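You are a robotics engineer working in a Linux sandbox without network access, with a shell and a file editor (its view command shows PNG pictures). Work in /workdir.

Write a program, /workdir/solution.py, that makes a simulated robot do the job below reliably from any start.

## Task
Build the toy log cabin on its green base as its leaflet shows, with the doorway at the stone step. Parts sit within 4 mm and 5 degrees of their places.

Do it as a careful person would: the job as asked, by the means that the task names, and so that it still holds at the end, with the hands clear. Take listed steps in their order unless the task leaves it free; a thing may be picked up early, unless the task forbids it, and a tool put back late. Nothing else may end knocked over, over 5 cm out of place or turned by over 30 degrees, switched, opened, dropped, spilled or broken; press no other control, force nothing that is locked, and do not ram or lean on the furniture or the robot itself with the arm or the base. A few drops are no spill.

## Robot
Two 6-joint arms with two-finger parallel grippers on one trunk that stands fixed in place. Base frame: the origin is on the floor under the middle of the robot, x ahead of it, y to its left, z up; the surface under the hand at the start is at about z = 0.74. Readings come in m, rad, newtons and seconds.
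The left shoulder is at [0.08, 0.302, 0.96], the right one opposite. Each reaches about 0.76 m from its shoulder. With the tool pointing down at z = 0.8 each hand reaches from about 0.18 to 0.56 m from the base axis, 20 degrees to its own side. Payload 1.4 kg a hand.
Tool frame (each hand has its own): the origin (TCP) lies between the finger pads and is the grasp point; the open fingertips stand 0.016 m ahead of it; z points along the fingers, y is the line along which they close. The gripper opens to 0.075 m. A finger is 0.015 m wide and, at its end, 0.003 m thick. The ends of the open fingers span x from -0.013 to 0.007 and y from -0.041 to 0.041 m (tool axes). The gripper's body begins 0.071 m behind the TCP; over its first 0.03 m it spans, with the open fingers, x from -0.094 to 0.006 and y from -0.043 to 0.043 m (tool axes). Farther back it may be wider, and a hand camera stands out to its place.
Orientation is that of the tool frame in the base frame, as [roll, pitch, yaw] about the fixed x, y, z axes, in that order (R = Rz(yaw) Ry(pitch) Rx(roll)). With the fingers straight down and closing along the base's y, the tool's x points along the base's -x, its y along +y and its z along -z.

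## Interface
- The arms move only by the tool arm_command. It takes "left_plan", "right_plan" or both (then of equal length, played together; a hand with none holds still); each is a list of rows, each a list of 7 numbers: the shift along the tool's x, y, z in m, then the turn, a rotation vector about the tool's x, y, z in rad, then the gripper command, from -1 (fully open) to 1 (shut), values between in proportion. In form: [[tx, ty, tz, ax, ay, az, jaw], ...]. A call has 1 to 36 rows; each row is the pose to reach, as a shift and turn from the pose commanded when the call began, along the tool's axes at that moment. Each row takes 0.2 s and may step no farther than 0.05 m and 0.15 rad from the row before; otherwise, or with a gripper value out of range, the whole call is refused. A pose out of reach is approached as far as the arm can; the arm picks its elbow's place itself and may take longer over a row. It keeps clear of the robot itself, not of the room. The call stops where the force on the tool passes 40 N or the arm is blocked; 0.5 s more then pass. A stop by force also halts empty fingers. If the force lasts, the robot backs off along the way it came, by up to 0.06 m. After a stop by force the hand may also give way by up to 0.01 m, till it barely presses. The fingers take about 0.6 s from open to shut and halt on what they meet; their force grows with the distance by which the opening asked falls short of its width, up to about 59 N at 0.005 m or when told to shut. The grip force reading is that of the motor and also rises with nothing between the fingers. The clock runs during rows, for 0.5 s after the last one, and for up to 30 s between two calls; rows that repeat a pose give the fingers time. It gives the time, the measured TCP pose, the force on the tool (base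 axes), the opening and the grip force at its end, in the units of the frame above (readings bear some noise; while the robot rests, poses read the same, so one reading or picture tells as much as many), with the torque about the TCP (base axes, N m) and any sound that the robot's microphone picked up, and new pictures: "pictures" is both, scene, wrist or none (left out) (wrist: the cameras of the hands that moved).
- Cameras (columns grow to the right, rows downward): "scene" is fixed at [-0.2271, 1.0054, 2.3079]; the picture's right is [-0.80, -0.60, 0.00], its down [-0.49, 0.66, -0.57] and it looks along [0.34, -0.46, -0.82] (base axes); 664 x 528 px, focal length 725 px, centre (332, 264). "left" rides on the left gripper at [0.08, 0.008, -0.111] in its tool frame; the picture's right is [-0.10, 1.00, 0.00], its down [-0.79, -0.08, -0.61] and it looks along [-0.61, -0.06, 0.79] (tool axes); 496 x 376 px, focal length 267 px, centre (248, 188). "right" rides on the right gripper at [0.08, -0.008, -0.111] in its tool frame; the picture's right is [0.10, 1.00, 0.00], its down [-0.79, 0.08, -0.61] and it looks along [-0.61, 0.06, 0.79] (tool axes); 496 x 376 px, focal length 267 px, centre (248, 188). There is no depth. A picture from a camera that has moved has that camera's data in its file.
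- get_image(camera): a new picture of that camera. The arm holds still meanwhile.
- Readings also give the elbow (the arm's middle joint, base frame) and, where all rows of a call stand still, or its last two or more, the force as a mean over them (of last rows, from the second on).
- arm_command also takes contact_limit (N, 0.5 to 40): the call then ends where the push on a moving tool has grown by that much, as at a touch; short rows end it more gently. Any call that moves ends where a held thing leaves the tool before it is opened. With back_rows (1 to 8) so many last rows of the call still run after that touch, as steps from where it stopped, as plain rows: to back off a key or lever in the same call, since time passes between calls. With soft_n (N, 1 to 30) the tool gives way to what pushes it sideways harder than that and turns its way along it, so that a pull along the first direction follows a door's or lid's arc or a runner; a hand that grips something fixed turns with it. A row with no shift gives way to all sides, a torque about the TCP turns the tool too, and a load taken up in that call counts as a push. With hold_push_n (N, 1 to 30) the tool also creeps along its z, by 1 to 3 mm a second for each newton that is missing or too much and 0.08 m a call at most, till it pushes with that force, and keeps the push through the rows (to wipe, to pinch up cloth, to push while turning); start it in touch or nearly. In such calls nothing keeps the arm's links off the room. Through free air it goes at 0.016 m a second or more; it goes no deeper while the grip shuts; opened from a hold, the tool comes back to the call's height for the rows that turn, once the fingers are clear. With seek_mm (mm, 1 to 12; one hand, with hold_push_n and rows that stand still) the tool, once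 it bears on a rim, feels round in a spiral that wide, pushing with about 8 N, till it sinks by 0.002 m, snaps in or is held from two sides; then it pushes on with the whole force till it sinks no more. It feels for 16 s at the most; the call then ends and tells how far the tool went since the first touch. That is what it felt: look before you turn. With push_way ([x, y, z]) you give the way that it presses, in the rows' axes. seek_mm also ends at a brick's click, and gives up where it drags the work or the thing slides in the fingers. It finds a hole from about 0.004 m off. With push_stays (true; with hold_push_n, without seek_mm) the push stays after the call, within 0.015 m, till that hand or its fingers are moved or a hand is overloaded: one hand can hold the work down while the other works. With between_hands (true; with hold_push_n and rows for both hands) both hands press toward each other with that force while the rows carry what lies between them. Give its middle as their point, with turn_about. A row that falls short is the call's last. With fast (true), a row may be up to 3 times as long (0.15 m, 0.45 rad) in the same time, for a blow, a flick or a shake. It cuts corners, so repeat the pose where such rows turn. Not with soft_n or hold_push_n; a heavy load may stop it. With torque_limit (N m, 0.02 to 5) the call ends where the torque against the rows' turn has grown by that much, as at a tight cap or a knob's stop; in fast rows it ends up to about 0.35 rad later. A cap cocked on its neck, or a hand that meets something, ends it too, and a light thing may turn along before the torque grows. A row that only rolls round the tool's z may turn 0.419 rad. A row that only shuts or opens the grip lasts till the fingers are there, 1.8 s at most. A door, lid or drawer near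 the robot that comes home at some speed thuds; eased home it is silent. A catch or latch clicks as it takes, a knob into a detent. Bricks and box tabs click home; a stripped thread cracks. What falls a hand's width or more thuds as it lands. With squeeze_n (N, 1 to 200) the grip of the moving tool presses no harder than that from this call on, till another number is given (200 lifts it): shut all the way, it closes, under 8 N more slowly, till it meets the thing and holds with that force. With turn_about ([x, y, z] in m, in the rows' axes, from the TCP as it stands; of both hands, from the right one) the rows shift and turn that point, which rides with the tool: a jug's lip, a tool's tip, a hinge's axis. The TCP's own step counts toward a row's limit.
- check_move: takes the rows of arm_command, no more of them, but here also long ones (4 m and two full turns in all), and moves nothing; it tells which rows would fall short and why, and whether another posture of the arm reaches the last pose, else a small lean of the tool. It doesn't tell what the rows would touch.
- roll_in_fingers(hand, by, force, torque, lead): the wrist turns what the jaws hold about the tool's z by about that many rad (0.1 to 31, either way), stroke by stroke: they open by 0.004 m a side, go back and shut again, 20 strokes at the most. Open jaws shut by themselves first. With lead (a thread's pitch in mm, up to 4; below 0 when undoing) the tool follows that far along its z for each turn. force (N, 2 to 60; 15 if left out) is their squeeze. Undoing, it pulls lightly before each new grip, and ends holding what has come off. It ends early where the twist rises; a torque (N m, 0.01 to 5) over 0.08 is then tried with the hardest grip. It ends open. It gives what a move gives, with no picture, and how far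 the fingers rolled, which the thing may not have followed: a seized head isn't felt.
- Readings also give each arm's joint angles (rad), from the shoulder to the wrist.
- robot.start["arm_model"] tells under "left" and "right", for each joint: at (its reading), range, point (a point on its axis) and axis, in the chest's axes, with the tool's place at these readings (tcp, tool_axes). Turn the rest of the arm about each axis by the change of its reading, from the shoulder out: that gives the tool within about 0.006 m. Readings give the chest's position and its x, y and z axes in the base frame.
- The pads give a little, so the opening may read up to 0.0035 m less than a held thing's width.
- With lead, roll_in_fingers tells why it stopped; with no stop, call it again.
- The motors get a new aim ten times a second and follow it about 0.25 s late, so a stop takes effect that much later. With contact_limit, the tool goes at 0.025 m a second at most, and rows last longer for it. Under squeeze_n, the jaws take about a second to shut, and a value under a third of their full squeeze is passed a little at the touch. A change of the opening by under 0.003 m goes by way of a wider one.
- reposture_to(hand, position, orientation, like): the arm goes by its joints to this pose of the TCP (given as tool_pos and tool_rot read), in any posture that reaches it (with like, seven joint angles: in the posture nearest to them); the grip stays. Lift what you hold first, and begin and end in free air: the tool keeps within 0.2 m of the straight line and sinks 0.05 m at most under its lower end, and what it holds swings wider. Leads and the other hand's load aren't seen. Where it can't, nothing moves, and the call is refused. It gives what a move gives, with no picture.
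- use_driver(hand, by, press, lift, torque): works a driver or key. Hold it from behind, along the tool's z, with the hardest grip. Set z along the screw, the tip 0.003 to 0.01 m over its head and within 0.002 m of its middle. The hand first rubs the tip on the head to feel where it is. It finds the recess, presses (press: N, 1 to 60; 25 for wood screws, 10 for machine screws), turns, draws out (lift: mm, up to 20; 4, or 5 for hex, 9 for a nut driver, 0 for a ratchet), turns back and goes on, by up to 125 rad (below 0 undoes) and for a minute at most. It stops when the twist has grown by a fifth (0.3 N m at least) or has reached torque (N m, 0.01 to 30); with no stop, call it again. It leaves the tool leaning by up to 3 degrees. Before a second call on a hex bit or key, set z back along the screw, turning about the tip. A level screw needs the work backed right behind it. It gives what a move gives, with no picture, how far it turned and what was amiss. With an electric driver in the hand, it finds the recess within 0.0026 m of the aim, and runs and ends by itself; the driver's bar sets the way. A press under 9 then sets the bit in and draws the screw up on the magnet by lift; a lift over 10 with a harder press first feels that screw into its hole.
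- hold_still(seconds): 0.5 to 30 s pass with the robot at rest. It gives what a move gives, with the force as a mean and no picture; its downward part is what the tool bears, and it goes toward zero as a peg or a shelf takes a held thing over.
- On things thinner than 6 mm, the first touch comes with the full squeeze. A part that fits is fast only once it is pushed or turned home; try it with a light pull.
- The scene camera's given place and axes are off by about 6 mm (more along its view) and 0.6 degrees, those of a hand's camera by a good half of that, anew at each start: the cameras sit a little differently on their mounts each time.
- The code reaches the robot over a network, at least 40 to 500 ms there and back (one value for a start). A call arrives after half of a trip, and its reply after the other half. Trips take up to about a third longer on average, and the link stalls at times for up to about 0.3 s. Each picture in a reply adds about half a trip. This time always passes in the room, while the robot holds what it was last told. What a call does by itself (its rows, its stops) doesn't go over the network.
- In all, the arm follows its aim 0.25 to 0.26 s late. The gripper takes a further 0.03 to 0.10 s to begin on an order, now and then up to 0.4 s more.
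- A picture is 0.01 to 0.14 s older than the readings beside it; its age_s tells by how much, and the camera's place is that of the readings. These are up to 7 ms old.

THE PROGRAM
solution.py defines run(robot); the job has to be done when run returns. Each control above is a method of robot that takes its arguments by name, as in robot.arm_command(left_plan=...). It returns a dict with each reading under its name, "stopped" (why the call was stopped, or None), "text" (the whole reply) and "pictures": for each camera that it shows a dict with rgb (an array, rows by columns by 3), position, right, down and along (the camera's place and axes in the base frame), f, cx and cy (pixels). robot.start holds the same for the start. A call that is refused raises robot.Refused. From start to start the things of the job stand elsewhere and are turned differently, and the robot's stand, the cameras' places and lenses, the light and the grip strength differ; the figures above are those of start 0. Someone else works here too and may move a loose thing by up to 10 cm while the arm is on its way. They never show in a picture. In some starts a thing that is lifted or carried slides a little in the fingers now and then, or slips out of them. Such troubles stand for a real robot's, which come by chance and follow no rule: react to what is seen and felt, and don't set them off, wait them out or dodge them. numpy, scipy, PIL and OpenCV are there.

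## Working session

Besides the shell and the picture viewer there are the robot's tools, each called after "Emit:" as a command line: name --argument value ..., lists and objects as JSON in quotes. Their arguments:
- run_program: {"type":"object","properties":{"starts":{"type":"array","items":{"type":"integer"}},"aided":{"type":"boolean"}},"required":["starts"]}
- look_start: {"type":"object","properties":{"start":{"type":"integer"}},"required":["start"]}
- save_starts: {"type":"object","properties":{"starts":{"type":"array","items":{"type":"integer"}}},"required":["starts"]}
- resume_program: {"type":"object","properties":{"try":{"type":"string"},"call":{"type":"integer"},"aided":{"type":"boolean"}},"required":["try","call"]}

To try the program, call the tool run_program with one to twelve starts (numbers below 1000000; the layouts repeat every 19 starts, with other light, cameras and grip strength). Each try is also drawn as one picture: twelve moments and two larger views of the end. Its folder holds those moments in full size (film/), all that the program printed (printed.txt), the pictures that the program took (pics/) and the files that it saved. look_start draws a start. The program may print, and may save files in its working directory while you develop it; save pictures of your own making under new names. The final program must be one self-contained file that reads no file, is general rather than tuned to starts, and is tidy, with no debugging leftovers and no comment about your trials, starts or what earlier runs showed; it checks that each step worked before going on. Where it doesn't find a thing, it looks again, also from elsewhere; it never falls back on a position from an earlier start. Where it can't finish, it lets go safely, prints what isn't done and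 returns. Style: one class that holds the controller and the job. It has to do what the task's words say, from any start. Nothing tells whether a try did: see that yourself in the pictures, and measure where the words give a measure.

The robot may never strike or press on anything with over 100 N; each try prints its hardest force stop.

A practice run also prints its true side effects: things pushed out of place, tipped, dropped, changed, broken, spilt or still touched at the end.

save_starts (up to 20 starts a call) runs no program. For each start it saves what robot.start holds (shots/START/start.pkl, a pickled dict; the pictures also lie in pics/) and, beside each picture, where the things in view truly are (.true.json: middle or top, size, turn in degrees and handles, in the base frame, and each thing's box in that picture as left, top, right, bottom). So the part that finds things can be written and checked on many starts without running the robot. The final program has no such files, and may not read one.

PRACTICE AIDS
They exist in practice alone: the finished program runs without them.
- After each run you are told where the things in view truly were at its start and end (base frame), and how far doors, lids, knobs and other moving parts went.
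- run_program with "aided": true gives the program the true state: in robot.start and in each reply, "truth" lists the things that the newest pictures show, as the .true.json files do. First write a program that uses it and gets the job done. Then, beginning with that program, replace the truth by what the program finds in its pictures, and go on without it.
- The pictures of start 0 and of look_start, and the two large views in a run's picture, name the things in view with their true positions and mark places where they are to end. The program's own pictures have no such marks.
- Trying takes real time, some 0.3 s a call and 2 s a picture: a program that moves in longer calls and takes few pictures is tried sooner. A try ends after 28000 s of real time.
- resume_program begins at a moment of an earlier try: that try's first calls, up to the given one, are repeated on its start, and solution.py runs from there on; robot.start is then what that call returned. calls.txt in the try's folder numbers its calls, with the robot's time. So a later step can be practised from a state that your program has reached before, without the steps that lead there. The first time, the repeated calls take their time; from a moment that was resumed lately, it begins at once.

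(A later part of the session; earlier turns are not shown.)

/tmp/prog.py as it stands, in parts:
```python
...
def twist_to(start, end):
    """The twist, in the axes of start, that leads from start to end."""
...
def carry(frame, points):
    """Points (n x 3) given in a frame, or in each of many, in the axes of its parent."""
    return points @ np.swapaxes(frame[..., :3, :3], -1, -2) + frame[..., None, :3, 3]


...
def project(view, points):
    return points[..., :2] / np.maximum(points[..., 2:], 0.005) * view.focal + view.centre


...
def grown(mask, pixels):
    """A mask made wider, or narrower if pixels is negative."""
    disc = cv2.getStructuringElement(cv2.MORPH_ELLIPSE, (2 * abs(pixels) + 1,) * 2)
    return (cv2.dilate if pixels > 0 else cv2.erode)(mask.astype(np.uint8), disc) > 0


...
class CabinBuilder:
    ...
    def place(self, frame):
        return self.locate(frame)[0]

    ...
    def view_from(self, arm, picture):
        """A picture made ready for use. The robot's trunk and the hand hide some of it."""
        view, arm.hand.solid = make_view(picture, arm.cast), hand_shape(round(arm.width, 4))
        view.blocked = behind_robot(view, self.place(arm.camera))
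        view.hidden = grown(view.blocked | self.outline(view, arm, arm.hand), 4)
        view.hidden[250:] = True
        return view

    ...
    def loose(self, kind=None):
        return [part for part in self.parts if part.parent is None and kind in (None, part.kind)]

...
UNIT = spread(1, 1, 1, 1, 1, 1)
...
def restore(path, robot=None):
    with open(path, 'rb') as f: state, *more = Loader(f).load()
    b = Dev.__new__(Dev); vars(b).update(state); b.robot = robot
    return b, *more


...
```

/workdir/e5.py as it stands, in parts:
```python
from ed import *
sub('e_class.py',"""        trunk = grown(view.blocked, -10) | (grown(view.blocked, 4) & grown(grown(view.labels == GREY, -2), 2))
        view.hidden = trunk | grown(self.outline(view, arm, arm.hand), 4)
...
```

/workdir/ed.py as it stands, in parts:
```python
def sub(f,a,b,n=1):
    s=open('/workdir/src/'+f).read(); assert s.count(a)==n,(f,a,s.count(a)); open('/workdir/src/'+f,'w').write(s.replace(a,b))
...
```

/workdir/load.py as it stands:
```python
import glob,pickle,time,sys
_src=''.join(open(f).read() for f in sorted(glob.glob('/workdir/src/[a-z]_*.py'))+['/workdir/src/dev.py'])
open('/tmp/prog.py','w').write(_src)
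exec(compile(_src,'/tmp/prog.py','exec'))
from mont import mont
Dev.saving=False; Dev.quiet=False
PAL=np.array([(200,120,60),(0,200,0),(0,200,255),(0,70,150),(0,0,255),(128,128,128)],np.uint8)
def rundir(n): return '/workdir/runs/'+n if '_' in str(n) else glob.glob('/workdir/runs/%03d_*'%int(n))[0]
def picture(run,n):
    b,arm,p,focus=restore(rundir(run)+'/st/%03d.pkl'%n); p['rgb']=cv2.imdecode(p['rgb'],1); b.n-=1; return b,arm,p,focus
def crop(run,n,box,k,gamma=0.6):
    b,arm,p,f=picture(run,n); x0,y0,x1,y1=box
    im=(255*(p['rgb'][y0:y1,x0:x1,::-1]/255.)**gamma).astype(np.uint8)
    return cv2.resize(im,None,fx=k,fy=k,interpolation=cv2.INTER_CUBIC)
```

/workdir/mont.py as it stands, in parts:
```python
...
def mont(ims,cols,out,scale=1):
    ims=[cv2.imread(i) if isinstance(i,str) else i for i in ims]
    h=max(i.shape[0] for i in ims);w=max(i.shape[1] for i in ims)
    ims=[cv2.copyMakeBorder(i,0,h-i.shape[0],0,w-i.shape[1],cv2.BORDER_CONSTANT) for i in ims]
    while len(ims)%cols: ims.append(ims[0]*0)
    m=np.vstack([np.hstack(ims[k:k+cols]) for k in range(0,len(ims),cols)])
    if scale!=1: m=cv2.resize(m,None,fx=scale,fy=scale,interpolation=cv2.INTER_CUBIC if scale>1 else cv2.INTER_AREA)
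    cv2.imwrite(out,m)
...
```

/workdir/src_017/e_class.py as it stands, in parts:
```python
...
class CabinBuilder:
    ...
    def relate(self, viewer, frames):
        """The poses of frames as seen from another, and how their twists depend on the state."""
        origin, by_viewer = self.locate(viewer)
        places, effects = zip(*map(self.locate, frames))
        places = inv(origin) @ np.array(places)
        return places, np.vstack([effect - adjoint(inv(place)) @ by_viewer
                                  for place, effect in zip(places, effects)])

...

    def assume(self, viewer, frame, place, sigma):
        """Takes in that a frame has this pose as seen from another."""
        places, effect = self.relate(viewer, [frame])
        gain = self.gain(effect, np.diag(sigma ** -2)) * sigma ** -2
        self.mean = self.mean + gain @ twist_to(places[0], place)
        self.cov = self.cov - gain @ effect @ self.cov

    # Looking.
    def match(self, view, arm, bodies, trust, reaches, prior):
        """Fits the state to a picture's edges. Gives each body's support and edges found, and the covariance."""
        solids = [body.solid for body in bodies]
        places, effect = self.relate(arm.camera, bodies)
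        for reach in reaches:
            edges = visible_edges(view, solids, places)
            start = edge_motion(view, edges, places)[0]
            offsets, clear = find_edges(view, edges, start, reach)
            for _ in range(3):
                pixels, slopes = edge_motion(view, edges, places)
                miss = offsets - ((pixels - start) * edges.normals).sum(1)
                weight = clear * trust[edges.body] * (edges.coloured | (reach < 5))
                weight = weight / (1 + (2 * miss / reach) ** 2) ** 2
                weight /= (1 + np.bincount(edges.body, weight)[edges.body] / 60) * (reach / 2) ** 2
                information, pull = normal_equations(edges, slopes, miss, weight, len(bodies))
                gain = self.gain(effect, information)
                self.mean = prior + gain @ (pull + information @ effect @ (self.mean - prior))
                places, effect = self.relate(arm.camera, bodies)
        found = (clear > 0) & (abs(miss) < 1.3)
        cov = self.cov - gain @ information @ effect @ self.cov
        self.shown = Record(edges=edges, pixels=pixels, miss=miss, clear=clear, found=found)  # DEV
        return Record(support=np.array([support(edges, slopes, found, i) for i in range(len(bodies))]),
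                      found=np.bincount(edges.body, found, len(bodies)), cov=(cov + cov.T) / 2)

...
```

View /workdir/v/a.png

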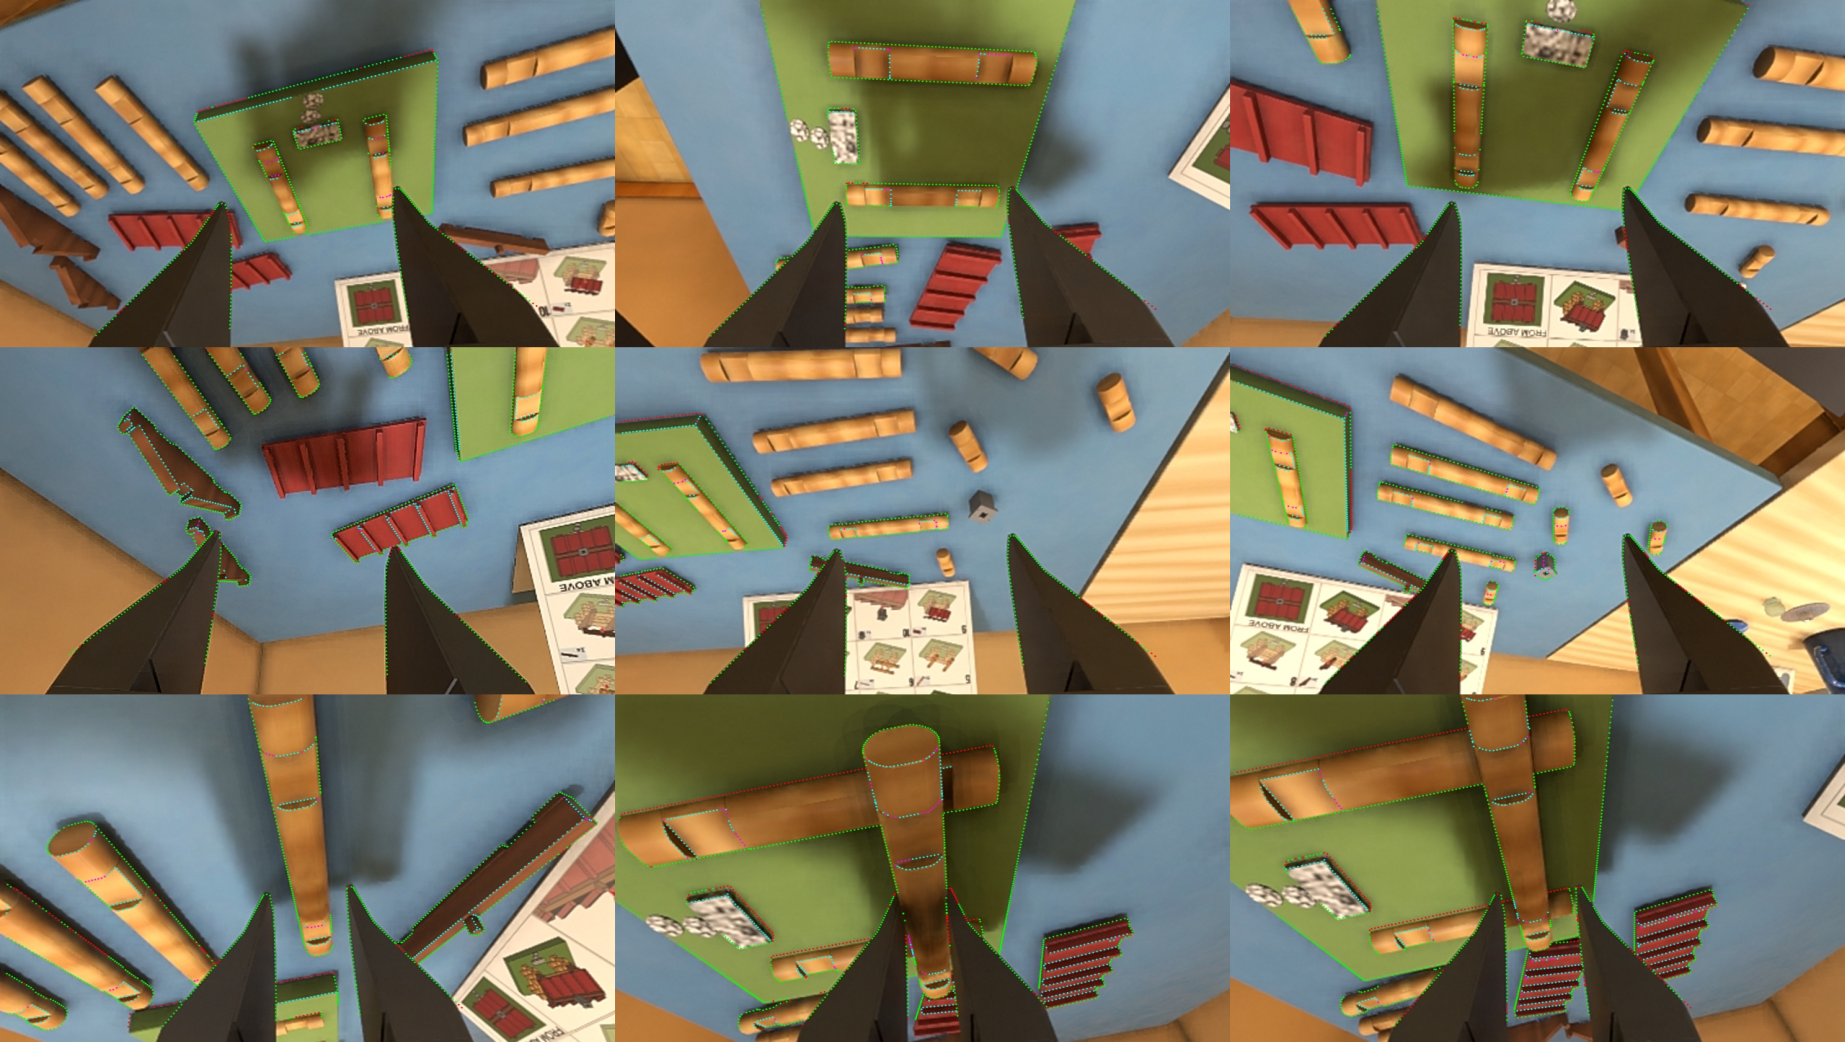

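```bash
cd /workdir && cat > t.py <<'E'
from load import *
np.set_printoptions(precision=2, suppress=True, linewidth=220)
for n in list(range(1,45)):
    b,arm,p,f=picture('017_start2',n)
    d=np.sqrt(abs(np.diag(b.cov)))+1e-12
    C=b.cov/d/d[:,None]
    w=np.linalg.eigvalsh((C+C.T)/2)
    print(n,arm.name,len(b.mean),'mineig %.1e asym %.1e'%(w[0],abs(C-C.T).max()), 'cam',b.mean[arm.camera.slot]/UNIT,'par',b.mean[arm.parent.slot]/UNIT, 'base', (b.mean[b.base.slot]/UNIT if b.base else ''))
E
python3 t.py
```

```text
1 left 84 mineig 7.0e-03 asym 2.2e-16 cam [-0.45 -0.92  0.25  0.2  -0.05  0.08] par [-0.  0.  0.  0. -0. -0.] base 
2 left 102 mineig -1.1e-03 asym 2.2e-16 cam [-0.56 -0.87  0.18  0.22 -0.01  0.03] par [-0.19  0.12 -2.   -0.04 -0.02  0.01] base [10.75 20.82  0.   -0.    0.    0.53]
3 left 102 mineig -1.7e-03 asym 2.2e-16 cam [-0.59 -0.94  0.31  0.2   0.01  0.07] par [-0.64  0.73 -1.64 -0.1  -0.03  0.02] base [11.45 21.86  0.01 -0.01 -0.    0.3 ]
4 right 108 mineig -5.0e-03 asym 2.2e-16 cam [ 0.16 -0.68  2.51 -0.19  0.1   0.09] par [ 0.  0. -0. -0.  0. -0.] base [10.15 21.    0.01 -0.01 -0.    0.66]
5 right 108 mineig -5.6e-03 asym 1.1e-16 cam [ 0.06 -0.64  2.7  -0.13  0.14 -0.02] par [ 5.09  1.55  1.91 -0.17  0.36  0.12] base [11.61 18.55  0.01 -0.   -0.    0.27]
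6 right 114 mineig -1.1e-02 asym 1.1e-16 cam [ 0.17 -0.29  2.56 -0.    0.1  -0.01] par [ 5.43  2.31  1.75 -0.25  0.37  0.11] base [11.48 18.78  0.01 -0.01 -0.    0.39]
7 right 138 mineig -2.0e-02 asym 1.1e-16 cam [ 0.08 -0.38  2.55 -0.05  0.13 -0.02] par [ 5.05  3.46  0.58 -0.41  0.22  0.09] base [11.67 18.68  0.02 -0.01 -0.    0.54]
8 right 144 mineig -2.3e-02 asym 1.1e-16 cam [ 0.07 -0.35  2.47 -0.07  0.13 -0.02] par [ 5.49  3.38  0.56 -0.38  0.22  0.11] base [11.65 18.61  0.02 -0.   -0.01  0.51]
9 left 150 mineig -3.2e-02 asym 1.1e-16 cam [-0.61 -0.91  0.32  0.24  0.02  0.05] par [-0.83  0.82 -3.47 -0.13 -0.04  0.02] base [11.49 18.38  0.03 -0.01 -0.01  0.55]
10 left 186 mineig -8.0e-02 asym 2.2e-16 cam [-0.48 -0.96  0.21  0.19 -0.03  0.06] par [-0.12  1.46 -0.18 -0.14 -0.33  0.01] base [11.59 18.18  0.04 -0.   -0.01  0.63]
11 left 198 mineig -1.1e-01 asym 1.1e-16 cam [-0.33 -0.79  0.16  0.25 -0.09  0.08] par [ 0.03  1.92  0.24 -0.14 -0.34  0.01] base [11.7  18.21  0.05 -0.   -0.01  0.63]
12 left 198 mineig -1.7e-01 asym 2.2e-16 cam [-0.22 -0.79  0.16  0.25 -0.13  0.1 ] par [ 1.22  3.63 -2.02  0.   -0.33 -0.02] base [11.83 18.15  0.08 -0.01 -0.    0.7 ]
13 left 198 mineig -1.7e-01 asym 2.2e-16 cam [-0.24 -0.79  0.16  0.25 -0.12  0.1 ] par [ 1.58  4.09 -1.43  0.02 -0.33 -0.02] base [11.95 18.12  0.09 -0.01  0.    0.7 ]
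14 left 198 mineig -4.1e-01 asym 2.2e-16 cam [-0.29 -0.78  0.15  0.26 -0.1   0.09] par [ 1.51  7.22 -0.57  0.04 -0.28 -0.02] base [12.22 18.11  0.12 -0.02 -0.02  0.71]
15 left 198 mineig -5.9e-01 asym 2.2e-16 cam [-0.32 -0.78  0.16  0.26 -0.09  0.09] par [ 1.41  7.85 -0.69  0.07 -0.27 -0.01] base [12.19 18.08  0.14 -0.03 -0.03  0.7 ]
16 left 198 mineig -6.7e-01 asym 2.2e-16 cam [-0.34 -0.77  0.16  0.26 -0.08  0.09] par [ 1.36  8.43 -0.65  0.09 -0.27 -0.01] base [12.21 18.07  0.15 -0.03 -0.03  0.62]
17 left 198 mineig -6.4e-01 asym 2.2e-16 cam [-0.37 -0.77  0.15  0.26 -0.07  0.09] par [ 1.41  8.67 -0.64  0.1  -0.27 -0.01] base [12.26 17.92  0.16 -0.04 -0.04  0.57]
18 left 198 mineig -7.4e-01 asym 2.3e-15 cam [-0.52 -0.79  0.16  0.25 -0.01  0.08] par [ 1.38  8.89 -0.44  0.1  -0.26 -0.01] base [12.24 17.79  0.17 -0.04 -0.04  0.56]
19 left 198 mineig -1.2e+00 asym 1.1e-16 cam [-0.54 -0.81  0.14  0.24 -0.    0.08] par [ 3.39 10.63  0.4   0.21 -0.34 -0.05] base [12.28 17.71  0.18 -0.05 -0.04  0.62]
20 left 198 mineig -1.3e+00 asym 2.2e-16 cam [-0.56 -0.8   0.14  0.25  0.    0.07] par [ 3.26 11.03  0.58  0.24 -0.32 -0.04] base [12.31 17.72  0.19 -0.05 -0.04  0.63]
21 left 198 mineig -1.9e+00 asym 2.2e-16 cam [-0.56 -0.79  0.14  0.26  0.    0.07] par [ 3.83 11.   -1.22  0.25 -0.3  -0.06] base [12.   17.91  0.21 -0.06 -0.05  0.63]
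22 left 198 mineig -2.5e+00 asym 2.2e-16 cam [-0.57 -0.78  0.15  0.26  0.01  0.07] par [ 3.98 12.22 -2.96  0.33 -0.29 -0.05] base [12.01 18.04  0.23 -0.07 -0.07  0.67]
23 left 198 mineig -2.8e+00 asym 1.1e-16 cam [-0.58 -0.77  0.17  0.27  0.01  0.07] par [ 3.87 12.79 -3.67  0.37 -0.27 -0.05] base [12.04 18.14  0.24 -0.07 -0.08  0.69]
24 left 198 mineig -2.8e+00 asym 2.2e-16 cam [-0.58 -0.76  0.18  0.28  0.01  0.07] par [ 3.9  12.9  -4.11  0.38 -0.26 -0.05] base [12.05 18.17  0.25 -0.07 -0.08  0.71]
25 left 198 mineig -2.8e+00 asym 2.0e-16 cam [-0.57 -0.82  0.18  0.25 -0.    0.06] par [ 4.05 12.85 -4.31  0.38 -0.27 -0.05] base [12.08 18.21  0.25 -0.07 -0.08  0.71]
26 left 198 mineig -3.4e+00 asym 2.2e-16 cam [-0.54 -0.84  0.21  0.24 -0.01  0.07] par [ 4.61 13.37 -3.39  0.42 -0.28 -0.06] base [12.15 18.2   0.26 -0.08 -0.09  0.74]
27 left 198 mineig -3.6e+00 asym 2.2e-16 cam [-0.56 -0.85  0.19  0.23 -0.    0.06] par [ 4.52 13.54 -3.29  0.44 -0.27 -0.06] base [12.18 18.22  0.27 -0.08 -0.09  0.75]
28 left 198 mineig -1.0e+01 asym 2.2e-16 cam [-0.58 -0.86  0.21  0.23  0.    0.05] par [ 4.05 16.61 -5.91  0.69 -0.2  -0.03] base [12.   18.92  0.33 -0.12 -0.14  0.81]
29 left 198 mineig -2.0e+01 asym 1.8e-15 cam [-0.61 -0.87  0.22  0.23  0.01  0.05] par [ 4.14 17.5  -6.49  0.75 -0.19 -0.02] base [12.01 19.08  0.35 -0.13 -0.15  0.84]
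30 left 198 mineig -3.6e+01 asym 3.6e-15 cam [-0.64 -0.88  0.23  0.22  0.02  0.04] par [ 4.14 18.1  -6.94  0.8  -0.18 -0.02] base [11.99 19.21  0.36 -0.13 -0.15  0.87]
31 left 198 mineig -2.9e+01 asym 1.8e-15 cam [-0.67 -0.89  0.23  0.22  0.04  0.04] par [ 4.05 18.55 -7.16  0.83 -0.17 -0.02] base [12.02 19.38  0.37 -0.13 -0.16  0.98]
32 left 198 mineig -4.7e+01 asym 3.6e-15 cam [-0.66 -0.9   0.23  0.22  0.03  0.03] par [ 4.35 19.56 -7.69  0.9  -0.18 -0.02] base [11.77 19.51  0.38 -0.14 -0.16  0.98]
33 right 198 mineig -2.3e+01 asym 1.8e-15 cam [-0.03 -0.34  2.5  -0.04  0.17 -0.05] par [ 3.92  4.83  2.62 -0.47  0.09  0.04] base [11.93 20.27  0.48 -0.19 -0.22  1.06]
34 right 198 mineig -3.9e+01 asym 8.9e-16 cam [ 0.42 -0.34  2.42 -0.07  0.    0.  ] par [ 4.16  2.9   0.41 -0.53  0.08  0.04] base [11.86 20.37  0.52 -0.2  -0.24  1.04]
35 right 198 mineig -3.4e+01 asym 4.4e-16 cam [ 0.48 -0.36  2.42 -0.09 -0.02  0.01] par [ 6.08  3.01 -6.55 -0.63 -0.03  0.07] base [11.55 20.94  0.59 -0.25 -0.28  1.1 ]
36 right 198 mineig -3.4e+01 asym 4.4e-16 cam [ 0.43 -0.3   2.56 -0.03 -0.    0.01] par [ 5.87  2.84 -5.97 -0.63 -0.03  0.06] base [11.5  21.02  0.6  -0.25 -0.29  1.11]
37 right 198 mineig -2.3e+02 asym 3.6e-15 cam [ 0.42 -0.19  2.69  0.07  0.    0.01] par [  3.39   5.47 -10.09  -0.39  -0.22   0.01] base [11.71 22.81  0.87 -0.42 -0.47  1.43]
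38 right 198 mineig -8.2e+01 asym 8.9e-16 cam [ 0.4  -0.09  2.79  0.14  0.01  0.01] par [ -0.17   9.79 -13.97  -0.09  -0.39  -0.06] base [12.08 24.7   1.15 -0.57 -0.62  1.81]
39 right 198 mineig -1.1e+02 asym 3.6e-15 cam [ 0.38 -0.02  2.86  0.19  0.02  0.01] par [ -2.12  12.11 -17.21   0.02  -0.51  -0.11] base [12.12 25.92  1.33 -0.68 -0.71  2.08]
40 right 198 mineig -1.7e+02 asym 3.6e-15 cam [0.36 0.04 2.92 0.24 0.03 0.01] par [ -3.78  14.3  -19.89   0.12  -0.62  -0.15] base [12.16 27.17  1.47 -0.77 -0.78  2.33]
41 left 198 mineig -5.8e+02 asym 2.8e-14 cam [-0.38 -0.77  0.24  0.29 -0.08  0.05] par [  4.43 126.67 -76.76   8.17   0.75   0.54] base [-0.01  1.72  0.01 -0.01  0.02 -0.04]
42 right 198 mineig 4.8e-04 asym 2.2e-16 cam [ 0.26  0.21  2.91  0.32  0.06 -0.03] par [-12.11  23.89 -33.79   0.48  -1.14  -0.35] base [ 0.96  6.19  0.03 -0.02  0.02  0.86]
43 right 204 mineig 5.0e-04 asym 2.2e-16 cam [ 0.26  0.13  2.93  0.28  0.05 -0.03] par [-11.76  24.89 -32.97   0.57  -1.12  -0.34] base [ 1.08  6.17  0.03 -0.02  0.02  0.87]
44 right 222 mineig 5.2e-04 asym 2.2e-16 cam [ 0.26  0.09  2.94  0.26  0.06 -0.03] par [-11.32  24.44 -32.38   0.53  -1.09  -0.33] base [ 0.77  5.79  0.03 -0.02  0.02  0.8 ]
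```

```bash
cd /workdir && cat > t.py <<'E'
from load import *
import os
np.set_printoptions(precision=2, suppress=True, linewidth=220)
for r in sorted(glob.glob('runs/017_*')):
    r=os.path.basename(r); out=[]
    for n in (2,3,5,10,20,40,80,120,160):
        if not os.path.exists('runs/%s/st/%03d.pkl'%(r,n)): continue
        b=restore('runs/%s/st/%03d.pkl'%(r,n))[0]
        d=np.sqrt(abs(np.diag(b.cov)))+1e-12
        C=b.cov/d/d[:,None]
        out.append('%.0e'%np.linalg.eigvalsh((C+C.T)/2)[0])
    print(r,*out)
E
python3 t.py; cat ed.py; cat sm.py
```

```text
017_start14 2e-03 2e-03 3e-03 2e-03 2e-03 8e-04 1e-03 1e-03 1e-03
017_start15 4e-03 3e-03 2e-03 2e-03 1e-03 8e-04 4e-04 7e-04 6e-04
017_start16 -1e-02 -1e-02 -2e+00 2e-03 1e-03 9e-04 8e-04 6e-04 5e-04
017_start17 4e-03 3e-03 2e-03 2e-03 1e-03 1e-03 1e-03 9e-04 2e-03
017_start18 3e-03 2e-03 1e-03 2e-03 1e-03 1e-03 7e-04 7e-04 1e-03
017_start2 -1e-03 -2e-03 -6e-03 -8e-02 -1e+00 -2e+02 1e-03 1e-03 9e-04
017_start28 7e-03 7e-03 3e-03 2e-03 2e-03 7e-04 8e-04 1e-03 2e-03
017_start29 4e-03 3e-03 3e-03 2e-03 2e-03 8e-04 7e-04 1e-03 1e-03
017_start30 4e-03 3e-03 3e-03 2e-03 2e-03 9e-04 5e-04 5e-04 5e-04
017_start32 3e-03 2e-03 1e-03 2e-03 1e-03 1e-03 8e-04 6e-04 7e-04
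017_start46 7e-03 7e-03 3e-03 2e-03 2e-03 4e-04 1e-03 2e-03 1e-03
017_start7 2e-03 2e-03 2e-03 2e-03 1e-03 9e-04 6e-04 5e-04 1e-03
def sub(f,a,b,n=1):
    s=open('/workdir/src/'+f).read(); assert s.count(a)==n,(f,a,s.count(a)); open('/workdir/src/'+f,'w').write(s.replace(a,b))
def between(f,a,z,b):
    s=open('/workdir/src/'+f).read(); assert s.count(a)==1,(f,a,s.count(a)); i=s.index(a); j=s.index(z,i) if z else len(s)
    open('/workdir/src/'+f,'w').write(s[:i]+b+s[j:])
import sys,re,glob
# one line per move: what was planned, how many calls it took, lowerings, centrings, trouble
for run in sys.argv[1:]:
    for d in sorted(glob.glob('/workdir/runs/%s*'%run)):
        L=open(d+'/log.txt').read().split('\n')[:-1]; print('==',d.split('/')[-1],L[-1].split()[:2])
        idx=[i for i,l in enumerate(L) if ' plan ' in l]+[len(L)-1]; out=[]
        for i,j in zip(idx,idx[1:]):
            seg=L[i:j]; c=int(L[j].split()[0][1:])-int(L[i].split()[0][1:]); cnt=lambda t:sum(' '+t in l for l in seg)
            m=re.match(r'c(\d+) p(\d+) plan (\w+) .*?(left|right) (\S+) .*\) (.*)',L[i])
            flags=''.join(' '+t+('x%d'%cnt(t) if cnt(t)>1 else '') for t in ('STOP','SLIPPED','forget','survey') if cnt(t))
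            out.append('c%s %s%s %s>%s %dc%s%s%s'%(m[1],m[3][:3],m[4][0].upper(),m[5],m[6].replace('seat ','') if 'seat' in m[6] else 'spot',c,' L%d'%cnt('lower') if cnt('gripped') else ' NOPICK',' C%d'%(cnt('centre')-1) if cnt('centre')>1 else '',flags))
        print(' | '.join(out))
```

```bash
cd /workdir && cat > t.py <<'E'
from ed import *
sub('e_class.py','''    def assume(self, viewer, frame, place, sigma):
        """Takes in that a frame has this pose as seen from another."""
        places, effect = self.relate(viewer, [frame])
        gain = self.gain(effect, np.diag(sigma ** -2)) * sigma ** -2
        self.mean = self.mean + gain @ twist_to(places[0], place)
        self.cov = self.cov - gain @ effect @ self.cov
''','''    def cov_after(self, effect, information):
        gain = self.gain(effect, information)
        kept = np.eye(len(self.mean)) - gain @ information @ effect
        cov = kept @ self.cov @ kept.T + gain @ information @ gain.T
        return (cov + cov.T) / 2

    def assume(self, viewer, frame, place, sigma):
        """Takes in that a frame has this pose as seen from another."""
        (seen,), effect = self.relate(viewer, [frame])
        information = np.diag(sigma ** -2)
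        self.mean = self.mean + self.gain(effect, information) @ information @ twist_to(seen, place)
        self.cov = self.cov_after(effect, information)
''')
sub('e_class.py','''        cov = self.cov - gain @ information @ effect @ self.cov
''','')
sub('e_class.py','''cov=(cov + cov.T) / 2)''','''cov=self.cov_after(effect, information))''')
E
python3 t.py; python3 sm.py 017_start32 017_start30 017_start29 017_start15 017_start46
```

```text
== 017_start32 ['c522', 'p246']
c43 lonL 0.2>0 17c L1 | c60 shoL 0.2>1 12c L1 | c72 shoL 0.2>2 16c L1 | c88 medL 0.9>3 34c NOPICK forget surveyx30 | c122 medL 0.7>3 17c L1 | c139 medR 0.3>4 16c L1 | c155 lonL 0.0>5 21c L1 C1 | c176 shoL 0.0>6 17c L1 | c193 shoL 2.9>7 25c L1 | c218 medL 1.1>8 28c L2 | c246 medR 0.3>9 21c L1 | c267 lonL 0.0>10 21c L1 C1 | c288 lonL 6.0>11 20c L1 C1 | c308 gabR 0.3>12 22c L1 C2 | c330 gabR 0.0>13 13c L1 | c343 ridL 0.0>14 30c L2 C1 | c373 rooR 1.8>15 55c L3 | c428 rooR 5.0>16 72c L5 surveyx7 | c500 chiL 4.0>17 22c L2
== 017_start30 ['c749', 'p293']
c14 lonL 0.4>0 14c L1 | c28 shoL 0.4>1 16c L1 | c44 shoL 0.2>2 17c L1 | c61 medR 0.3>3 25c L1 | c86 medL 0.3>4 20c L1 | c106 lonL 0.3>5 16c L1 C1 | c122 shoL 0.3>6 16c L1 C1 | c138 shoL 0.0>7 18c L1 C2 | c156 medR 0.3>8 16c L1 | c172 medR 1.3>9 26c L1 C1 | c198 lonL 0.3>10 2c NOPICK | c200 lonL 0.3>10 22c L1 C1 forget survey | c222 lonL 0.0>11 15c L1 C1 | c237 gabR 0.5>12 98c L4 | c335 lonL 0.3>10 20c L1 C1 | c355 gabR 2.5>12 14c L1 | c369 gabR 1.6>13 70c L3 C2 | c439 gabL 0.0>13 34c L3 C1 | c473 gabL 1.0>12 19c L1 | c492 ridL 1.5>14 136c L12 C2 | c628 rooR 7.2>spot 12c L1 | c640 rooL 3.9>15 29c L2 C2 | c669 rooR 6.3>16 35c L2 forget surveyx4 | c704 chiL 13.3>spot 1c NOPICK | c705 chiL 15.3>spot 17c L1 | c722 chiL 0.3>17 27c L2 C1
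== 017_start29 ['c575', 'p232']
c18 lonL 0.2>0 19c L1 | c37 shoL 0.2>1 15c L1 | c52 shoL 0.2>2 22c L1 | c74 medL 0.0>3 12c L1 | c86 medR 0.0>4 23c L1 C1 | c109 lonL 0.0>5 17c L1 C1 | c126 shoL 0.8>6 33c L2 C2 | c159 shoL 2.5>7 18c L1 C2 | c177 medL 0.8>8 14c L1 C1 | c191 medR 0.9>9 14c L1 | c205 lonL 0.0>10 18c L1 | c223 lonL 0.7>11 19c L1 | c242 gabR 2.4>12 22c L1 | c264 gabR 0.0>13 21c L1 C1 | c285 ridL 0.0>14 61c L4 | c346 ridL 0.0>14 119c L12 C2 | c465 rooL 0.8>15 48c L4 | c513 rooR 1.0>16 33c L2 C1 | c546 chiL 0.0>17 2c NOPICK | c548 chiL 0.3>17 27c L2
== 017_start15 ['c547', 'p211']
c16 shoL 5.4>0 38c L2 forget survey | c54 lonL 0.4>1 2c NOPICK | c56 lonL 0.4>1 14c L1 | c70 shoL 0.7>2 19c L1 | c89 medR 0.1>3 17c L1 | c106 medR 0.0>4 18c L1 | c124 shoL 6.0>5 32c L2 | c156 lonL 0.3>6 28c L1 C1 forget survey | c184 shoL 0.8>7 26c L1 C2 | c210 medR 0.3>8 13c L1 | c223 medR 0.4>9 13c L1 | c236 lonL 0.3>10 18c L1 C1 | c254 lonL 4.9>11 24c L1 C2 | c278 gabR 0.3>12 24c L1 | c302 gabR 2.5>13 23c L1 C2 | c325 ridL 8.4>14 105c L5 | c430 rooR 1.6>15 17c L1 | c447 rooR 9.3>spot 15c L1 forget survey | c462 rooR 0.0>16 27c L2 C1 | c489 chiL 6.5>17 58c L3
== 017_start46 ['c452', 'p198']
c22 lonL 0.2>0 13c L1 | c35 shoL 0.2>1 16c L1 | c51 lonL 15.5>spot 11c L1 | c62 shoL 0.4>2 4c NOPICK STOPx2 | c66 shoL 0.5>2 23c L1 | c89 medR 0.3>3 20c L1 | c109 medR 0.3>4 25c L2 C1 forget survey | c134 lonL 0.0>5 17c L1 C1 | c151 shoL 0.8>6 14c L1 | c165 shoL 11.3>spot 14c L1 | c179 shoL 0.0>7 26c L2 C1 | c205 medR 0.3>8 19c L1 C1 | c224 medR 0.3>9 19c L1 C1 | c243 lonL 0.0>10 14c L1 | c257 lonL 0.0>11 20c L1 C1 | c277 gabR 0.0>12 18c L1 forget survey | c295 gabR 0.0>13 15c L1 | c310 ridL 0.0>14 33c L2 C1 | c343 rooR 0.3>15 23c L2 C1 | c366 rooR 0.9>16 33c L3 | c399 chiL 0.0>17 53c L2 C1
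```

```bash
cd /workdir && cat > seg.sh <<'E'
# seg RUN_startS cFROM cTO [pattern]
seg() { awk -v a=$2 -v b=$3 '{c=substr($1,2)+0; if (c>=a && c<=b) print}' /workdir/runs/$1/log.txt | grep -E " (${4:-plan|fit|refit|new|forget|survey|lower|aim|centre|seated|STOP|SLIPPED|gripped})" | cut -c1-${W:-190}; }
E
. ./seg.sh; seg 017_start32 0 122 | grep -v " new .* 0.[0-6][0-9]* [0-9]$" | awk 'NR<=125' | cut -c1-170
```

```text
c2 p1 fit han:0.74 bas:0.83
c2 p1 new ridge beam 0.95 1.0 0
c2 p1 new roof panel 0.98 0.95 0
c3 p2 fit han:0.54 bas:0.86 roo:0.9
c4 p3 fit han:0.55 bas:0.63 rid:0.99 roo:0.95
c6 p4 fit han:0.81 bas:0.89
c7 p5 fit han:0.42 bas:0.64 rid:1.0 roo:0.94
c7 p5 survey 237 2
c8 p6 fit han:0.51 bas:1.0 rid:1.0
c8 p6 new long log 1.0 0.99 0
c8 p6 new long log 1.0 0.99 0
c8 p6 new long log 0.99 1.0 0
c8 p6 new short log 0.97 1.0 0
c8 p6 new short log 0.95 1.0 0
c8 p6 survey 195 7
c9 p7 fit han:0.72 bas:0.22/0.07 roo:0.22/0.07
c9 p7 refit base 0.4 162.0 4.0 [  5.3 -14.9  -0.   -0.    0.    0.1]
c9 p7 refit base 0.23 114.0 162.0 [ 7.  -0.3 -0.  -0.   0.  -0.5]
c9 p7 refit base 0.17 54.0 162.0 [-3.  -0.   0.   0.  -0.  -0.5]
c9 p7 refit base 0.23 111.0 162.0 [ 7.6 -0.2 -0.  -0.   0.  -0.6]
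c9 p7 new gable 1.0 0.92 0
c9 p7 new gable 0.94 0.98 0
c9 p7 survey 197 9
c10 p8 fit han:0.76 bas:0.73 rid:0.99 roo:1.0 gab:0.98 gab:1.0
c10 p8 new medium log 0.99 0.92 0
c10 p8 new medium log 0.99 1.0 0
c10 p8 survey 208 11
c11 p9 fit han:0.69 roo:0.96 gab:0.97 gab:0.99 med:0.98 med:0.75
c11 p9 new medium log 1.0 0.94 0
c11 p9 survey 217 12
c12 p10 fit han:0.83
c12 p10 new roof panel 0.95 0.99 0
c12 p10 survey 119 13
c13 p11 fit han:0.65 roo:0.99 gab:0.93 gab:0.96 med:0.99 roo:0.98
c13 p11 new medium log 0.99 0.99 0
c13 p11 survey 115 14
c15 p12 fit han:0.33 bas:1.0/0.05 rid:0.96 lon:0.94 sho:0.7
c15 p12 new long log 0.99 0.98 0
c15 p12 new short log 0.99 0.98 0
c15 p12 survey 52 16
c16 p13 fit han:0.7 bas:0.75 roo:1.0 lon:1.0 lon:0.96 lon:1.0 gab:0.99 gab:0.99 med:0.95 med:0.97 med:0.95 roo:1.0 med:0.98
c16 p13 survey 25 16
c17 p14 fit han:0.93 rid:1.0 lon:0.99 lon:0.58 lon:0.59 sho:0.99 sho:1.0 lon:0.98 sho:0.65
c17 p14 new long log 0.99 0.89 1
c17 p14 new long log 0.98 0.84 1
c17 p14 survey 55 16
c18 p15 fit han:0.78 sho:1.0
c18 p15 new short log 0.99 0.99 0
c18 p15 survey 12 17
c19 p16 fit han:0.82 bas:0.99 roo:0.97 gab:0.97 med:0.99 med:0.97 med:0.98 roo:0.98 med:1.0
c19 p16 survey 11 17
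c20 p17 fit han:0.74 bas:0.85 rid:0.99 roo:1.0 lon:0.97 lon:0.97 lon:0.97 gab:0.7 gab:0.55 med:0.72 med:0.97 med:0.96 med:0.98 lon:0.99
c20 p17 survey 9 17
c22 p18 fit han:0.74 gab:0.98 gab:0.97 roo:1.0
c22 p18 survey 11 17
c23 p19 fit han:0.65 bas:0.81 rid:1.0 lon:0.99 lon:0.99 lon:1.0 sho:0.98 sho:1.0 lon:0.99 sho:0.65 sho:0.7
c23 p19 survey 8 17
c24 p20 fit han:0.36 bas:1.0 rid:1.0 lon:0.98 lon:0.99 lon:1.0 sho:0.99 sho:1.0 lon:0.96 sho:1.0
c24 p20 survey 6 17
c26 p21 fit han:0.66 bas:0.86 roo:1.0 lon:1.0 lon:0.95 lon:1.0 gab:0.97 gab:0.99 med:0.95 med:0.97 med:0.97 roo:1.0 med:0.97
c26 p21 survey 8 17
c27 p22 fit han:0.91 bas:1.0 rid:1.0 lon:1.0 lon:0.97 lon:1.0 sho:0.99 lon:0.95
c27 p22 survey 6 17
c28 p23 fit han:0.79 bas:0.98 roo:0.96 gab:0.99 med:0.99 med:0.97 med:0.99 roo:0.97 med:1.0
c28 p23 survey 5 17
c29 p24 fit han:0.83 bas:0.49 rid:0.99 roo:1.0 lon:0.97 lon:0.97 lon:0.97 gab:0.8 gab:0.45 med:0.69 med:0.95 med:0.95 med:0.97 lon:1.0
c29 p24 survey 4 17
c31 p25 fit han:0.8 bas:0.8 rid:0.96 lon:0.99 lon:1.0 lon:1.0 sho:0.98 sho:1.0 lon:0.99 sho:0.6 sho:0.64
c31 p25 survey 4 17
c32 p26 fit han:0.61 bas:1.0 rid:1.0 lon:0.98 lon:0.99 lon:0.99 sho:0.99 sho:1.0 lon:0.96 sho:1.0
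c32 p26 survey 3 17
c33 p27 fit han:0.8 bas:0.6 rid:0.95 lon:0.99 lon:1.0 lon:1.0 sho:0.98 sho:0.98 lon:0.98 sho:1.0 sho:0.99
c33 p27 survey 3 17
c35 p28 fit han:0.91 bas:1.0 rid:1.0 lon:0.98 lon:0.97 lon:1.0 sho:0.99 lon:0.99
c35 p28 survey 4 17
c36 p29 fit han:0.77 bas:0.92 rid:1.0 lon:1.0 lon:1.0 lon:0.97 lon:0.99
c36 p29 survey 3 17
c37 p30 fit han:0.72 bas:0.57 rid:0.97 roo:1.0 lon:0.96 lon:0.98 lon:0.98 gab:0.98 gab:0.79 med:0.82 med:0.92 med:0.79 med:0.97 lon:1.0
c37 p30 survey 23 17
c39 p31 fit han:0.73 bas:0.47 rid:0.99 roo:1.0 lon:0.99 lon:0.99/0.06 lon:0.99 sho:0.49 sho:0.45 med:0.97 lon:1.0 sho:0.4 sho:0.3
c39 p31 survey 5 17
c40 p32 fit han:0.77 bas:0.47 rid:0.99 roo:1.0 lon:1.0 lon:1.0/0.06 lon:0.99 sho:0.44 sho:0.45 med:0.98 lon:1.0 sho:0.4 sho:0.3
c40 p32 new medium log 1.03 0.71 0
c40 p32 survey 4 18
c41 p33 fit han:0.81 bas:0.88 rid:1.0/0.05 lon:1.0 lon:1.0 lon:1.0 med:0.89 lon:0.99 med:0.33/0.2
c41 p33 survey 9 18
c42 p34 fit han:0.61 bas:0.67 roo:0.98 lon:1.0 lon:1.0 med:1.0 med:0.89 med:0.91 roo:0.99 med:0.63/0.08
c42 p34 survey 11 18
c43 p35 fit han:0.69 bas:1.0 roo:0.98 gab:0.93 med:0.99 med:0.99 med:0.97 roo:1.0 med:0.99 med:0.13/0.14
c43 p35 plan long log left 0.2 [0.348, 0.236] (-12, 0, 0, 10, 0, 0) seat 0
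c45 p36 fit han:0.78 rid:0.99 lon:0.92 lon:0.92 lon:0.85 sho:0.99 lon:0.95
c47 p36 gripped 19.6 of 21.0
c48 p37 fit han:0.67 rid:1.0 lon:0.89 lon:0.89 lon:0.91 sho:0.45 lon:0.99
c49 p38 fit han:0.4 bas:0.76 roo:0.25 lon:0.93 med:0.4
c55 p39 fit han:0.42 bas:0.75 lon:0.63 med:0.18
c55 p39 refit long log 0.7 163.0 214.0 [-0.2  0.2  2.2 -5.5 -1.1  0. ]
c55 p39 refit long log 0.63 213.0 214.0 [ 0.1  0.  -0.2  0.7 -0.   0. ]
c55 p39 refit long log 0.07 98.0 214.0 [-4.5  0.2  2.  -0.2 -0.3  0.1]
c58 p40 fit han:0.49 bas:0.67 lon:0.71
c58 p40 lower [ 0.5 -0.4  2.  -0.3  0.3 -0.4] 0.71
c58 p40 centre [-0.5  0.4 -0.   0.  -0.   0.4]
c60 p41 fit han:0.75 bas:0.69 roo:0.94 lon:0.84 roo:0.95 med:0.38
c60 p41 seated long log [ 0.2  0.1 -0.4 -0.  -0.2 -0.7] [-0.625, -0.174] 0.84
c60 p41 plan short log left 0.2 [0.333, 0.369] (0, 0, 90, 0, 0, 0) seat 1
c61 p42 fit han:0.78 rid:0.65 lon:0.96 sho:0.95 sho:0.99 lon:0.99
c64 p42 gripped 53.5 of 54.0
c65 p43 fit han:0.81 rid:0.82 lon:0.98 sho:0.99 sho:0.98 lon:0.96
c66 p44 fit han:0.78 bas:0.36 rid:1.0 roo:0.95 lon:0.86 sho:0.91 lon:0.92
c68 p45 fit han:0.75 bas:0.69 rid:0.35 roo:0.93 lon:0.78 sho:0.9 lon:0.98
c70 p46 fit han:0.74 bas:0.61 roo:0.95 lon:0.71/0.09 sho:0.98 lon:0.99
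c70 p46 lower [ 0.4 -0.6  0.5  0.4  0.3 -0.4] 0.98
c70 p46 centre [-0.4  0.6 -0.  -0.  -0.   0.4]
c72 p47 fit han:0.88 bas:0.47 rid:1.0 roo:0.95 lon:0.93 sho:0.98 lon:0.9
c72 p47 seated short log [ 0.5 -1.2  0.4  0.5 -0.  -0.3] [0.4] 0.98
c72 p47 plan short log left 0.2 [0.482, 0.46] (0, 0, 90, 0, 0, 0) seat 2
c73 p48 fit han:0.88 sho:0.98 sho:0.8
c75 p49 fit han:0.83 sho:0.98 sho:0.89
c77 p49 gripped 53.3 of 54.0
c78 p50 fit han:0.83 sho:0.98 sho:0.89
c79 p51 fit han:0.74 bas:0.73 roo:0.86 lon:0.81 sho:0.96 med:0.55 med:0.96 med:1.0 sho:0.98
c81 p52 fit han:0.73 bas:0.74 roo:0.89 lon:0.81 sho:0.98/0.1 med:1.0 med:1.0 sho:0.95
c84 p53 fit han:0.74 bas:0.68 roo:0.86 lon:0.76/0.04 sho:0.97/0.11 med:1.0 med:1.0 sho:0.9
c84 p53 lower [-0.9  0.   0.8 -0.9  0.3  0.3] 0.9
c84 p53 centre [ 0.9 -0.  -0.   0.  -0.  -0.3]
c86 p54 fit han:0.86 bas:0.77 roo:0.9 lon:0.87 sho:0.99/0.04 med:0.5 med:1.0 med:0.99 sho:0.99
```

```bash
cd /workdir && . ./seg.sh; grep -n "new chimney\|new med" runs/017_start32/log.txt; seg 017_start32 486 502 | cut -c1-200; cat d4.py; cat d11.py; cat cv.py; ls runs/017_start32 | head -20; python3 -c "
from load import *
b=restore('runs/017_start32/st/'+[f for f in sorted(__import__('os').listdir('runs/017_start32/st')) if f.startswith('seat17')][-1])[0]
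for p in b.loose(): print(p.kind,(b.place(p)[:3,3]*1000).round())
print(b.place(b.base)[:3,3]*1000, b.fixtures[1][1][:3,3]*1000)
"
```

```text
53:c10 p8 new medium log 0.99 0.92 0
54:c10 p8 new medium log 0.99 1.0 0
55:c10 p8 new chimney 0.76 0.53 1
61:c11 p9 new medium log 1.0 0.94 0
73:c13 p11 new medium log 0.99 0.99 0
199:c40 p32 new medium log 1.03 0.71 0
385:c90 p58 new medium log 1.0 0.97 0
419:c97 p64 new medium log 1.01 0.74 1
1780:c500 p236 new chimney 0.84 0.88 0
c487 p227 fit han:0.25 bas:0.0 rid:1.0 roo:0.78 lon:0.32 lon:0.17/0.57 lon:0.32/0.47 sho:0.4/0.04 sho:1.0 gab:0.49 gab:0.66 med:0.92 med:0.85/0.05 roo:0.69 med:0.0 lon:0.1/0.06 sho:0.82/0.14
c487 p227 lower [-0.1 -2.   1.  -1.4  0.5  0.2] 0.69
c487 p227 centre [ 0.8  0.2 -0.   0.  -0.   0.2]
c489 p228 fit han:0.2 rid:0.35 roo:0.7 lon:0.32 lon:0.0/0.11 gab:0.81 gab:0.34 med:0.0 med:0.55 roo:0.7 lon:0.0 sho:0.07
c489 p228 refit roof panel 0.7 722.0 698.0 [-0.  0. -0. -0. -0.  0.]
c489 p228 refit roof panel 0.69 729.0 698.0 [-0.   0.2  0.  -0.  -0.   0. ]
c489 p228 refit roof panel 0.21 412.0 698.0 [-4.6 -2.  -1.3  0.1 -1.   2.1]
c489 p228 seated roof panel [ 0.8  0.6 -0.6  0.1 -0.   0.4] [-0.408, -0.448] 0.7
c489 p228 seated roof panel [-0.8  0.6  0.  -0.3  0.1 -0.1] [-0.016, -0.044] 0.7
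c490 p229 fit han:0.75 bas:0.84 rid:0.97 roo:0.67 lon:0.0 lon:0.0 lon:0.0 sho:0.0 sho:0.0 gab:0.7 gab:0.72 med:0.0 med:0.05 roo:0.83 med:0.0 lon:0.0 sho:0.0 med:0.05
c490 p229 refit roof panel 0.17 243.0 461.0 [-2.7  9.4 -2.3  0.2 -3.9  0. ]
c490 p229 refit roof panel 0.82 497.0 461.0 [-0.1 -0.2  0.2 -0.1 -0.1 -0.1]
c490 p229 refit roof panel 0.56 358.0 497.0 [-4.8 -0.6 -0.5 -0.5 -0.7  0.1]
c490 p229 seated roof panel [ 0.  -0.6  0.  -0.3 -0.4 -0.4] [-0.313, 0.018] 0.82
c490 p229 seated roof panel [-0.4 -0.2 -1.  -0.1 -0.2 -0.6] [-1.031, -0.364] 0.83
c490 p229 survey 167 19
c491 p230 fit han:0.79 bas:0.8 rid:0.93 roo:0.89 lon:0.0 lon:0.0 gab:1.0 gab:0.75 med:0.0 med:0.0 roo:0.97 med:0.0 lon:0.0 med:0.0
c491 p230 survey 146 19
c492 p231 fit han:0.46 bas:0.48 rid:0.83 roo:0.81 lon:0.76 lon:0.74 lon:0.55 sho:0.68 gab:0.82 gab:0.0 med:0.7 med:0.0 roo:0.75 med:0.98 lon:0.46 sho:0.79 med:0.0
c492 p231 survey 126 19
c494 p232 fit han:0.62 bas:0.8 rid:0.99 roo:0.96 lon:0.93 lon:0.74 lon:0.63 sho:0.87 gab:0.0 gab:0.89 med:0.0 med:0.96 roo:0.52 med:0.0 lon:0.85 sho:0.58 med:0.67
c494 p232 survey 63 19
c495 p233 fit han:0.76
c495 p233 survey 57 19
c496 p234 fit han:0.66 bas:1.0 rid:0.99 roo:0.84 lon:0.93 lon:0.99 lon:0.9 sho:0.99 sho:0.0 gab:0.8 gab:0.79 med:0.0 med:0.97 roo:0.77 med:0.0 lon:0.97 sho:0.0 sho:0.76 med:0.6/0.1 med:0.75
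c496 p234 survey 47 19
c498 p235 fit han:0.78
c498 p235 survey 39 19
c500 p236 fit han:0.88 bas:0.6 lon:0.64 lon:0.3 lon:0.34 sho:0.35 gab:0.84 med:0.15 sho:0.35 med:0.91 rid:0.7
c500 p236 new chimney 0.84 0.88 0
c500 p236 plan chimney left 4.0 [0.191, 0.345] (0, 0, 0, -30, 0, 0) seat 17
c501 p237 fit han:0.78 chi:1.0/0.06
from load import *
ims=[]
for n in map(int,sys.argv[2:]):
    b,arm,p,f=picture(sys.argv[1],n); b.observe(arm,p,f); v=b.view_from(arm,p)
    im=(255*(p['rgb'][...,::-1]/255.)**.6).astype(np.uint8); lab=PAL[v.labels].copy()
    for m,c in ((v.blocked,(255,255,255)),(v.hidden,(255,0,255))):
        e=m&~grown(m,-1); im[e]=c; lab[e]=c
    ims+=[im[:270],lab[:270]]
mont(ims,4,'v/a.png',1)
from load import *
# replay pictures of a run with the parts known at each moment; print what is newly recognised
run=sys.argv[1]
for n in map(int,sys.argv[2:]):
    b,arm,p,f=picture(run,n); b.quiet=True; b.lines=[]; before=set(b.parts); t=time.process_time(); b.observe(arm,p,f)
    print(n,'%.1fs'%(time.process_time()-t),[l.split(' ',3)[3] for l in b.lines if ' new ' in l],[(q.kind,b.place(q)[:2,3].round(3).tolist()) for q in b.parts if q not in before])
from load import *
# cv.py out cols box k run:n ...  crops with raw + fitted overlay
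def pair(run,n,box,k):
    b,arm,p,f=picture(run,n); b.quiet=True; b.first=None; b.observe(arm,p,f); s=b.first if len(sys.argv)<0 else None
    v=b.view_from(arm,p); bodies=[arm.hand]+b.things(); places=b.relate(arm.camera,bodies)[0]
    e=visible_edges(v,[x.solid for x in bodies],places); px=edge_motion(v,e,places)[0]
    x0,y0,x1,y1=box; im=(255*(p['rgb'][y0:y1,x0:x1,::-1]/255.)**.55).astype(np.uint8); im=cv2.resize(im,None,fx=k,fy=k,interpolation=cv2.INTER_CUBIC); raw=im.copy()
    for q,i in zip(px,e.body): cv2.circle(im,tuple((((q-(x0,y0))*k-.5)*8).astype(int).tolist()),10,(0,255,0) if bodies[i] is arm.held else (255,255,0),-1,cv2.LINE_AA,3)
    cv2.putText(raw,'%s %d'%(run[-7:],n),(5,20),0,.6,(255,255,255),1)
    return [raw,im]
if __name__=='__main__':
    box=eval(sys.argv[2]); ims=[]
    for a in sys.argv[4:]:
        r,n=a.split(':'); ims+=pair(r,int(n),box,float(sys.argv[3]))
    mont(ims,int(sys.argv[1]),'v/a.png',1)
calls.pkl
calls.txt
end.pkl
film
film.png
live.txt
log.txt
pics
printed.txt
solution.py
st
start.pkl
medium log [143.  -0. 749.]
ridge beam [139. 258. 740.]
[385.    6.9 740.4] [615. 155. 740.]
```

```bash
cd /workdir && cat > t.py <<'E'
from load import *
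run='017_start32'; ims=[]
for n in list(range(1,36))+[64,233,235,236]:
    b,arm,p,f=picture(run,n); v=b.view_from(arm,p); cam=b.place(arm.camera)
    q=carry(inv(cam),np.array([[.191,.345,.755]])); px=project(v,q)[0]
    if (0<px[0]<496 and 0<px[1]<260 and q[0,2]>0) or n in (32,64):
        print(n,px.round(),cam[:3,3].round(2)); im=p['rgb'][:270,:,::-1].copy(); cv2.circle(im,tuple(px.astype(int).tolist()),22,(0,255,255),1); e=v.hidden&~grown(v.hidden,-1); im[e[:270]]=(255,0,255); cv2.putText(im,str(n),(5,20),0,.6,(255,255,255),2); ims.append(im)
mont(ims,4,'v/a.png',1)
E
python3 t.py; grep -n "new ridge" runs/017_start32/log.txt
```

```text
6 [314. 171.] [ 0.3 -0.1  1.1]
14 [351. 167.] [0.3 0.1 1.1]
17 [101.   2.] [0.3 0.5 1.1]
19 [293. 213.] [ 0.3 -0.2  1.1]
20 [312. 171.] [ 0.3 -0.1  1.1]
22 [359. 220.] [0.3 0.1 1.1]
24 [99.  5.] [0.3 0.5 1.1]
25 [293. 212.] [ 0.3 -0.2  1.1]
26 [313. 172.] [ 0.3 -0.1  1.1]
27 [341. 198.] [ 0.4 -0.1  1.1]
28 [362. 218.] [0.3 0.1 1.1]
31 [286. 175.] [ 0.3 -0.4  1. ]
32 [285. 175.] [ 0.3 -0.4  1. ]
64 [286. 226.] [ 0.3 -0.3  1.1]
236 [121.  67.] [0.3 0.4 1.1]
7:c2 p1 new ridge beam 0.95 1.0 0
150:c29 p24 new ridge beam 0.84 0.63 0
158:c31 p25 new ridge beam 0.83 0.62 0
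193:c39 p31 new ridge beam 0.88 0.62 0
413:c96 p63 new ridge beam 0.89 0.53 0
430:c99 p66 new ridge beam 0.79 0.52 1
497:c113 p78 new ridge beam 0.86 0.54 1
508:c115 p80 new ridge beam 0.9 0.6 1
661:c157 p102 new ridge beam 0.86 0.12 0
1274:c343 p179 new ridge beam 0.8 0.7 0
```

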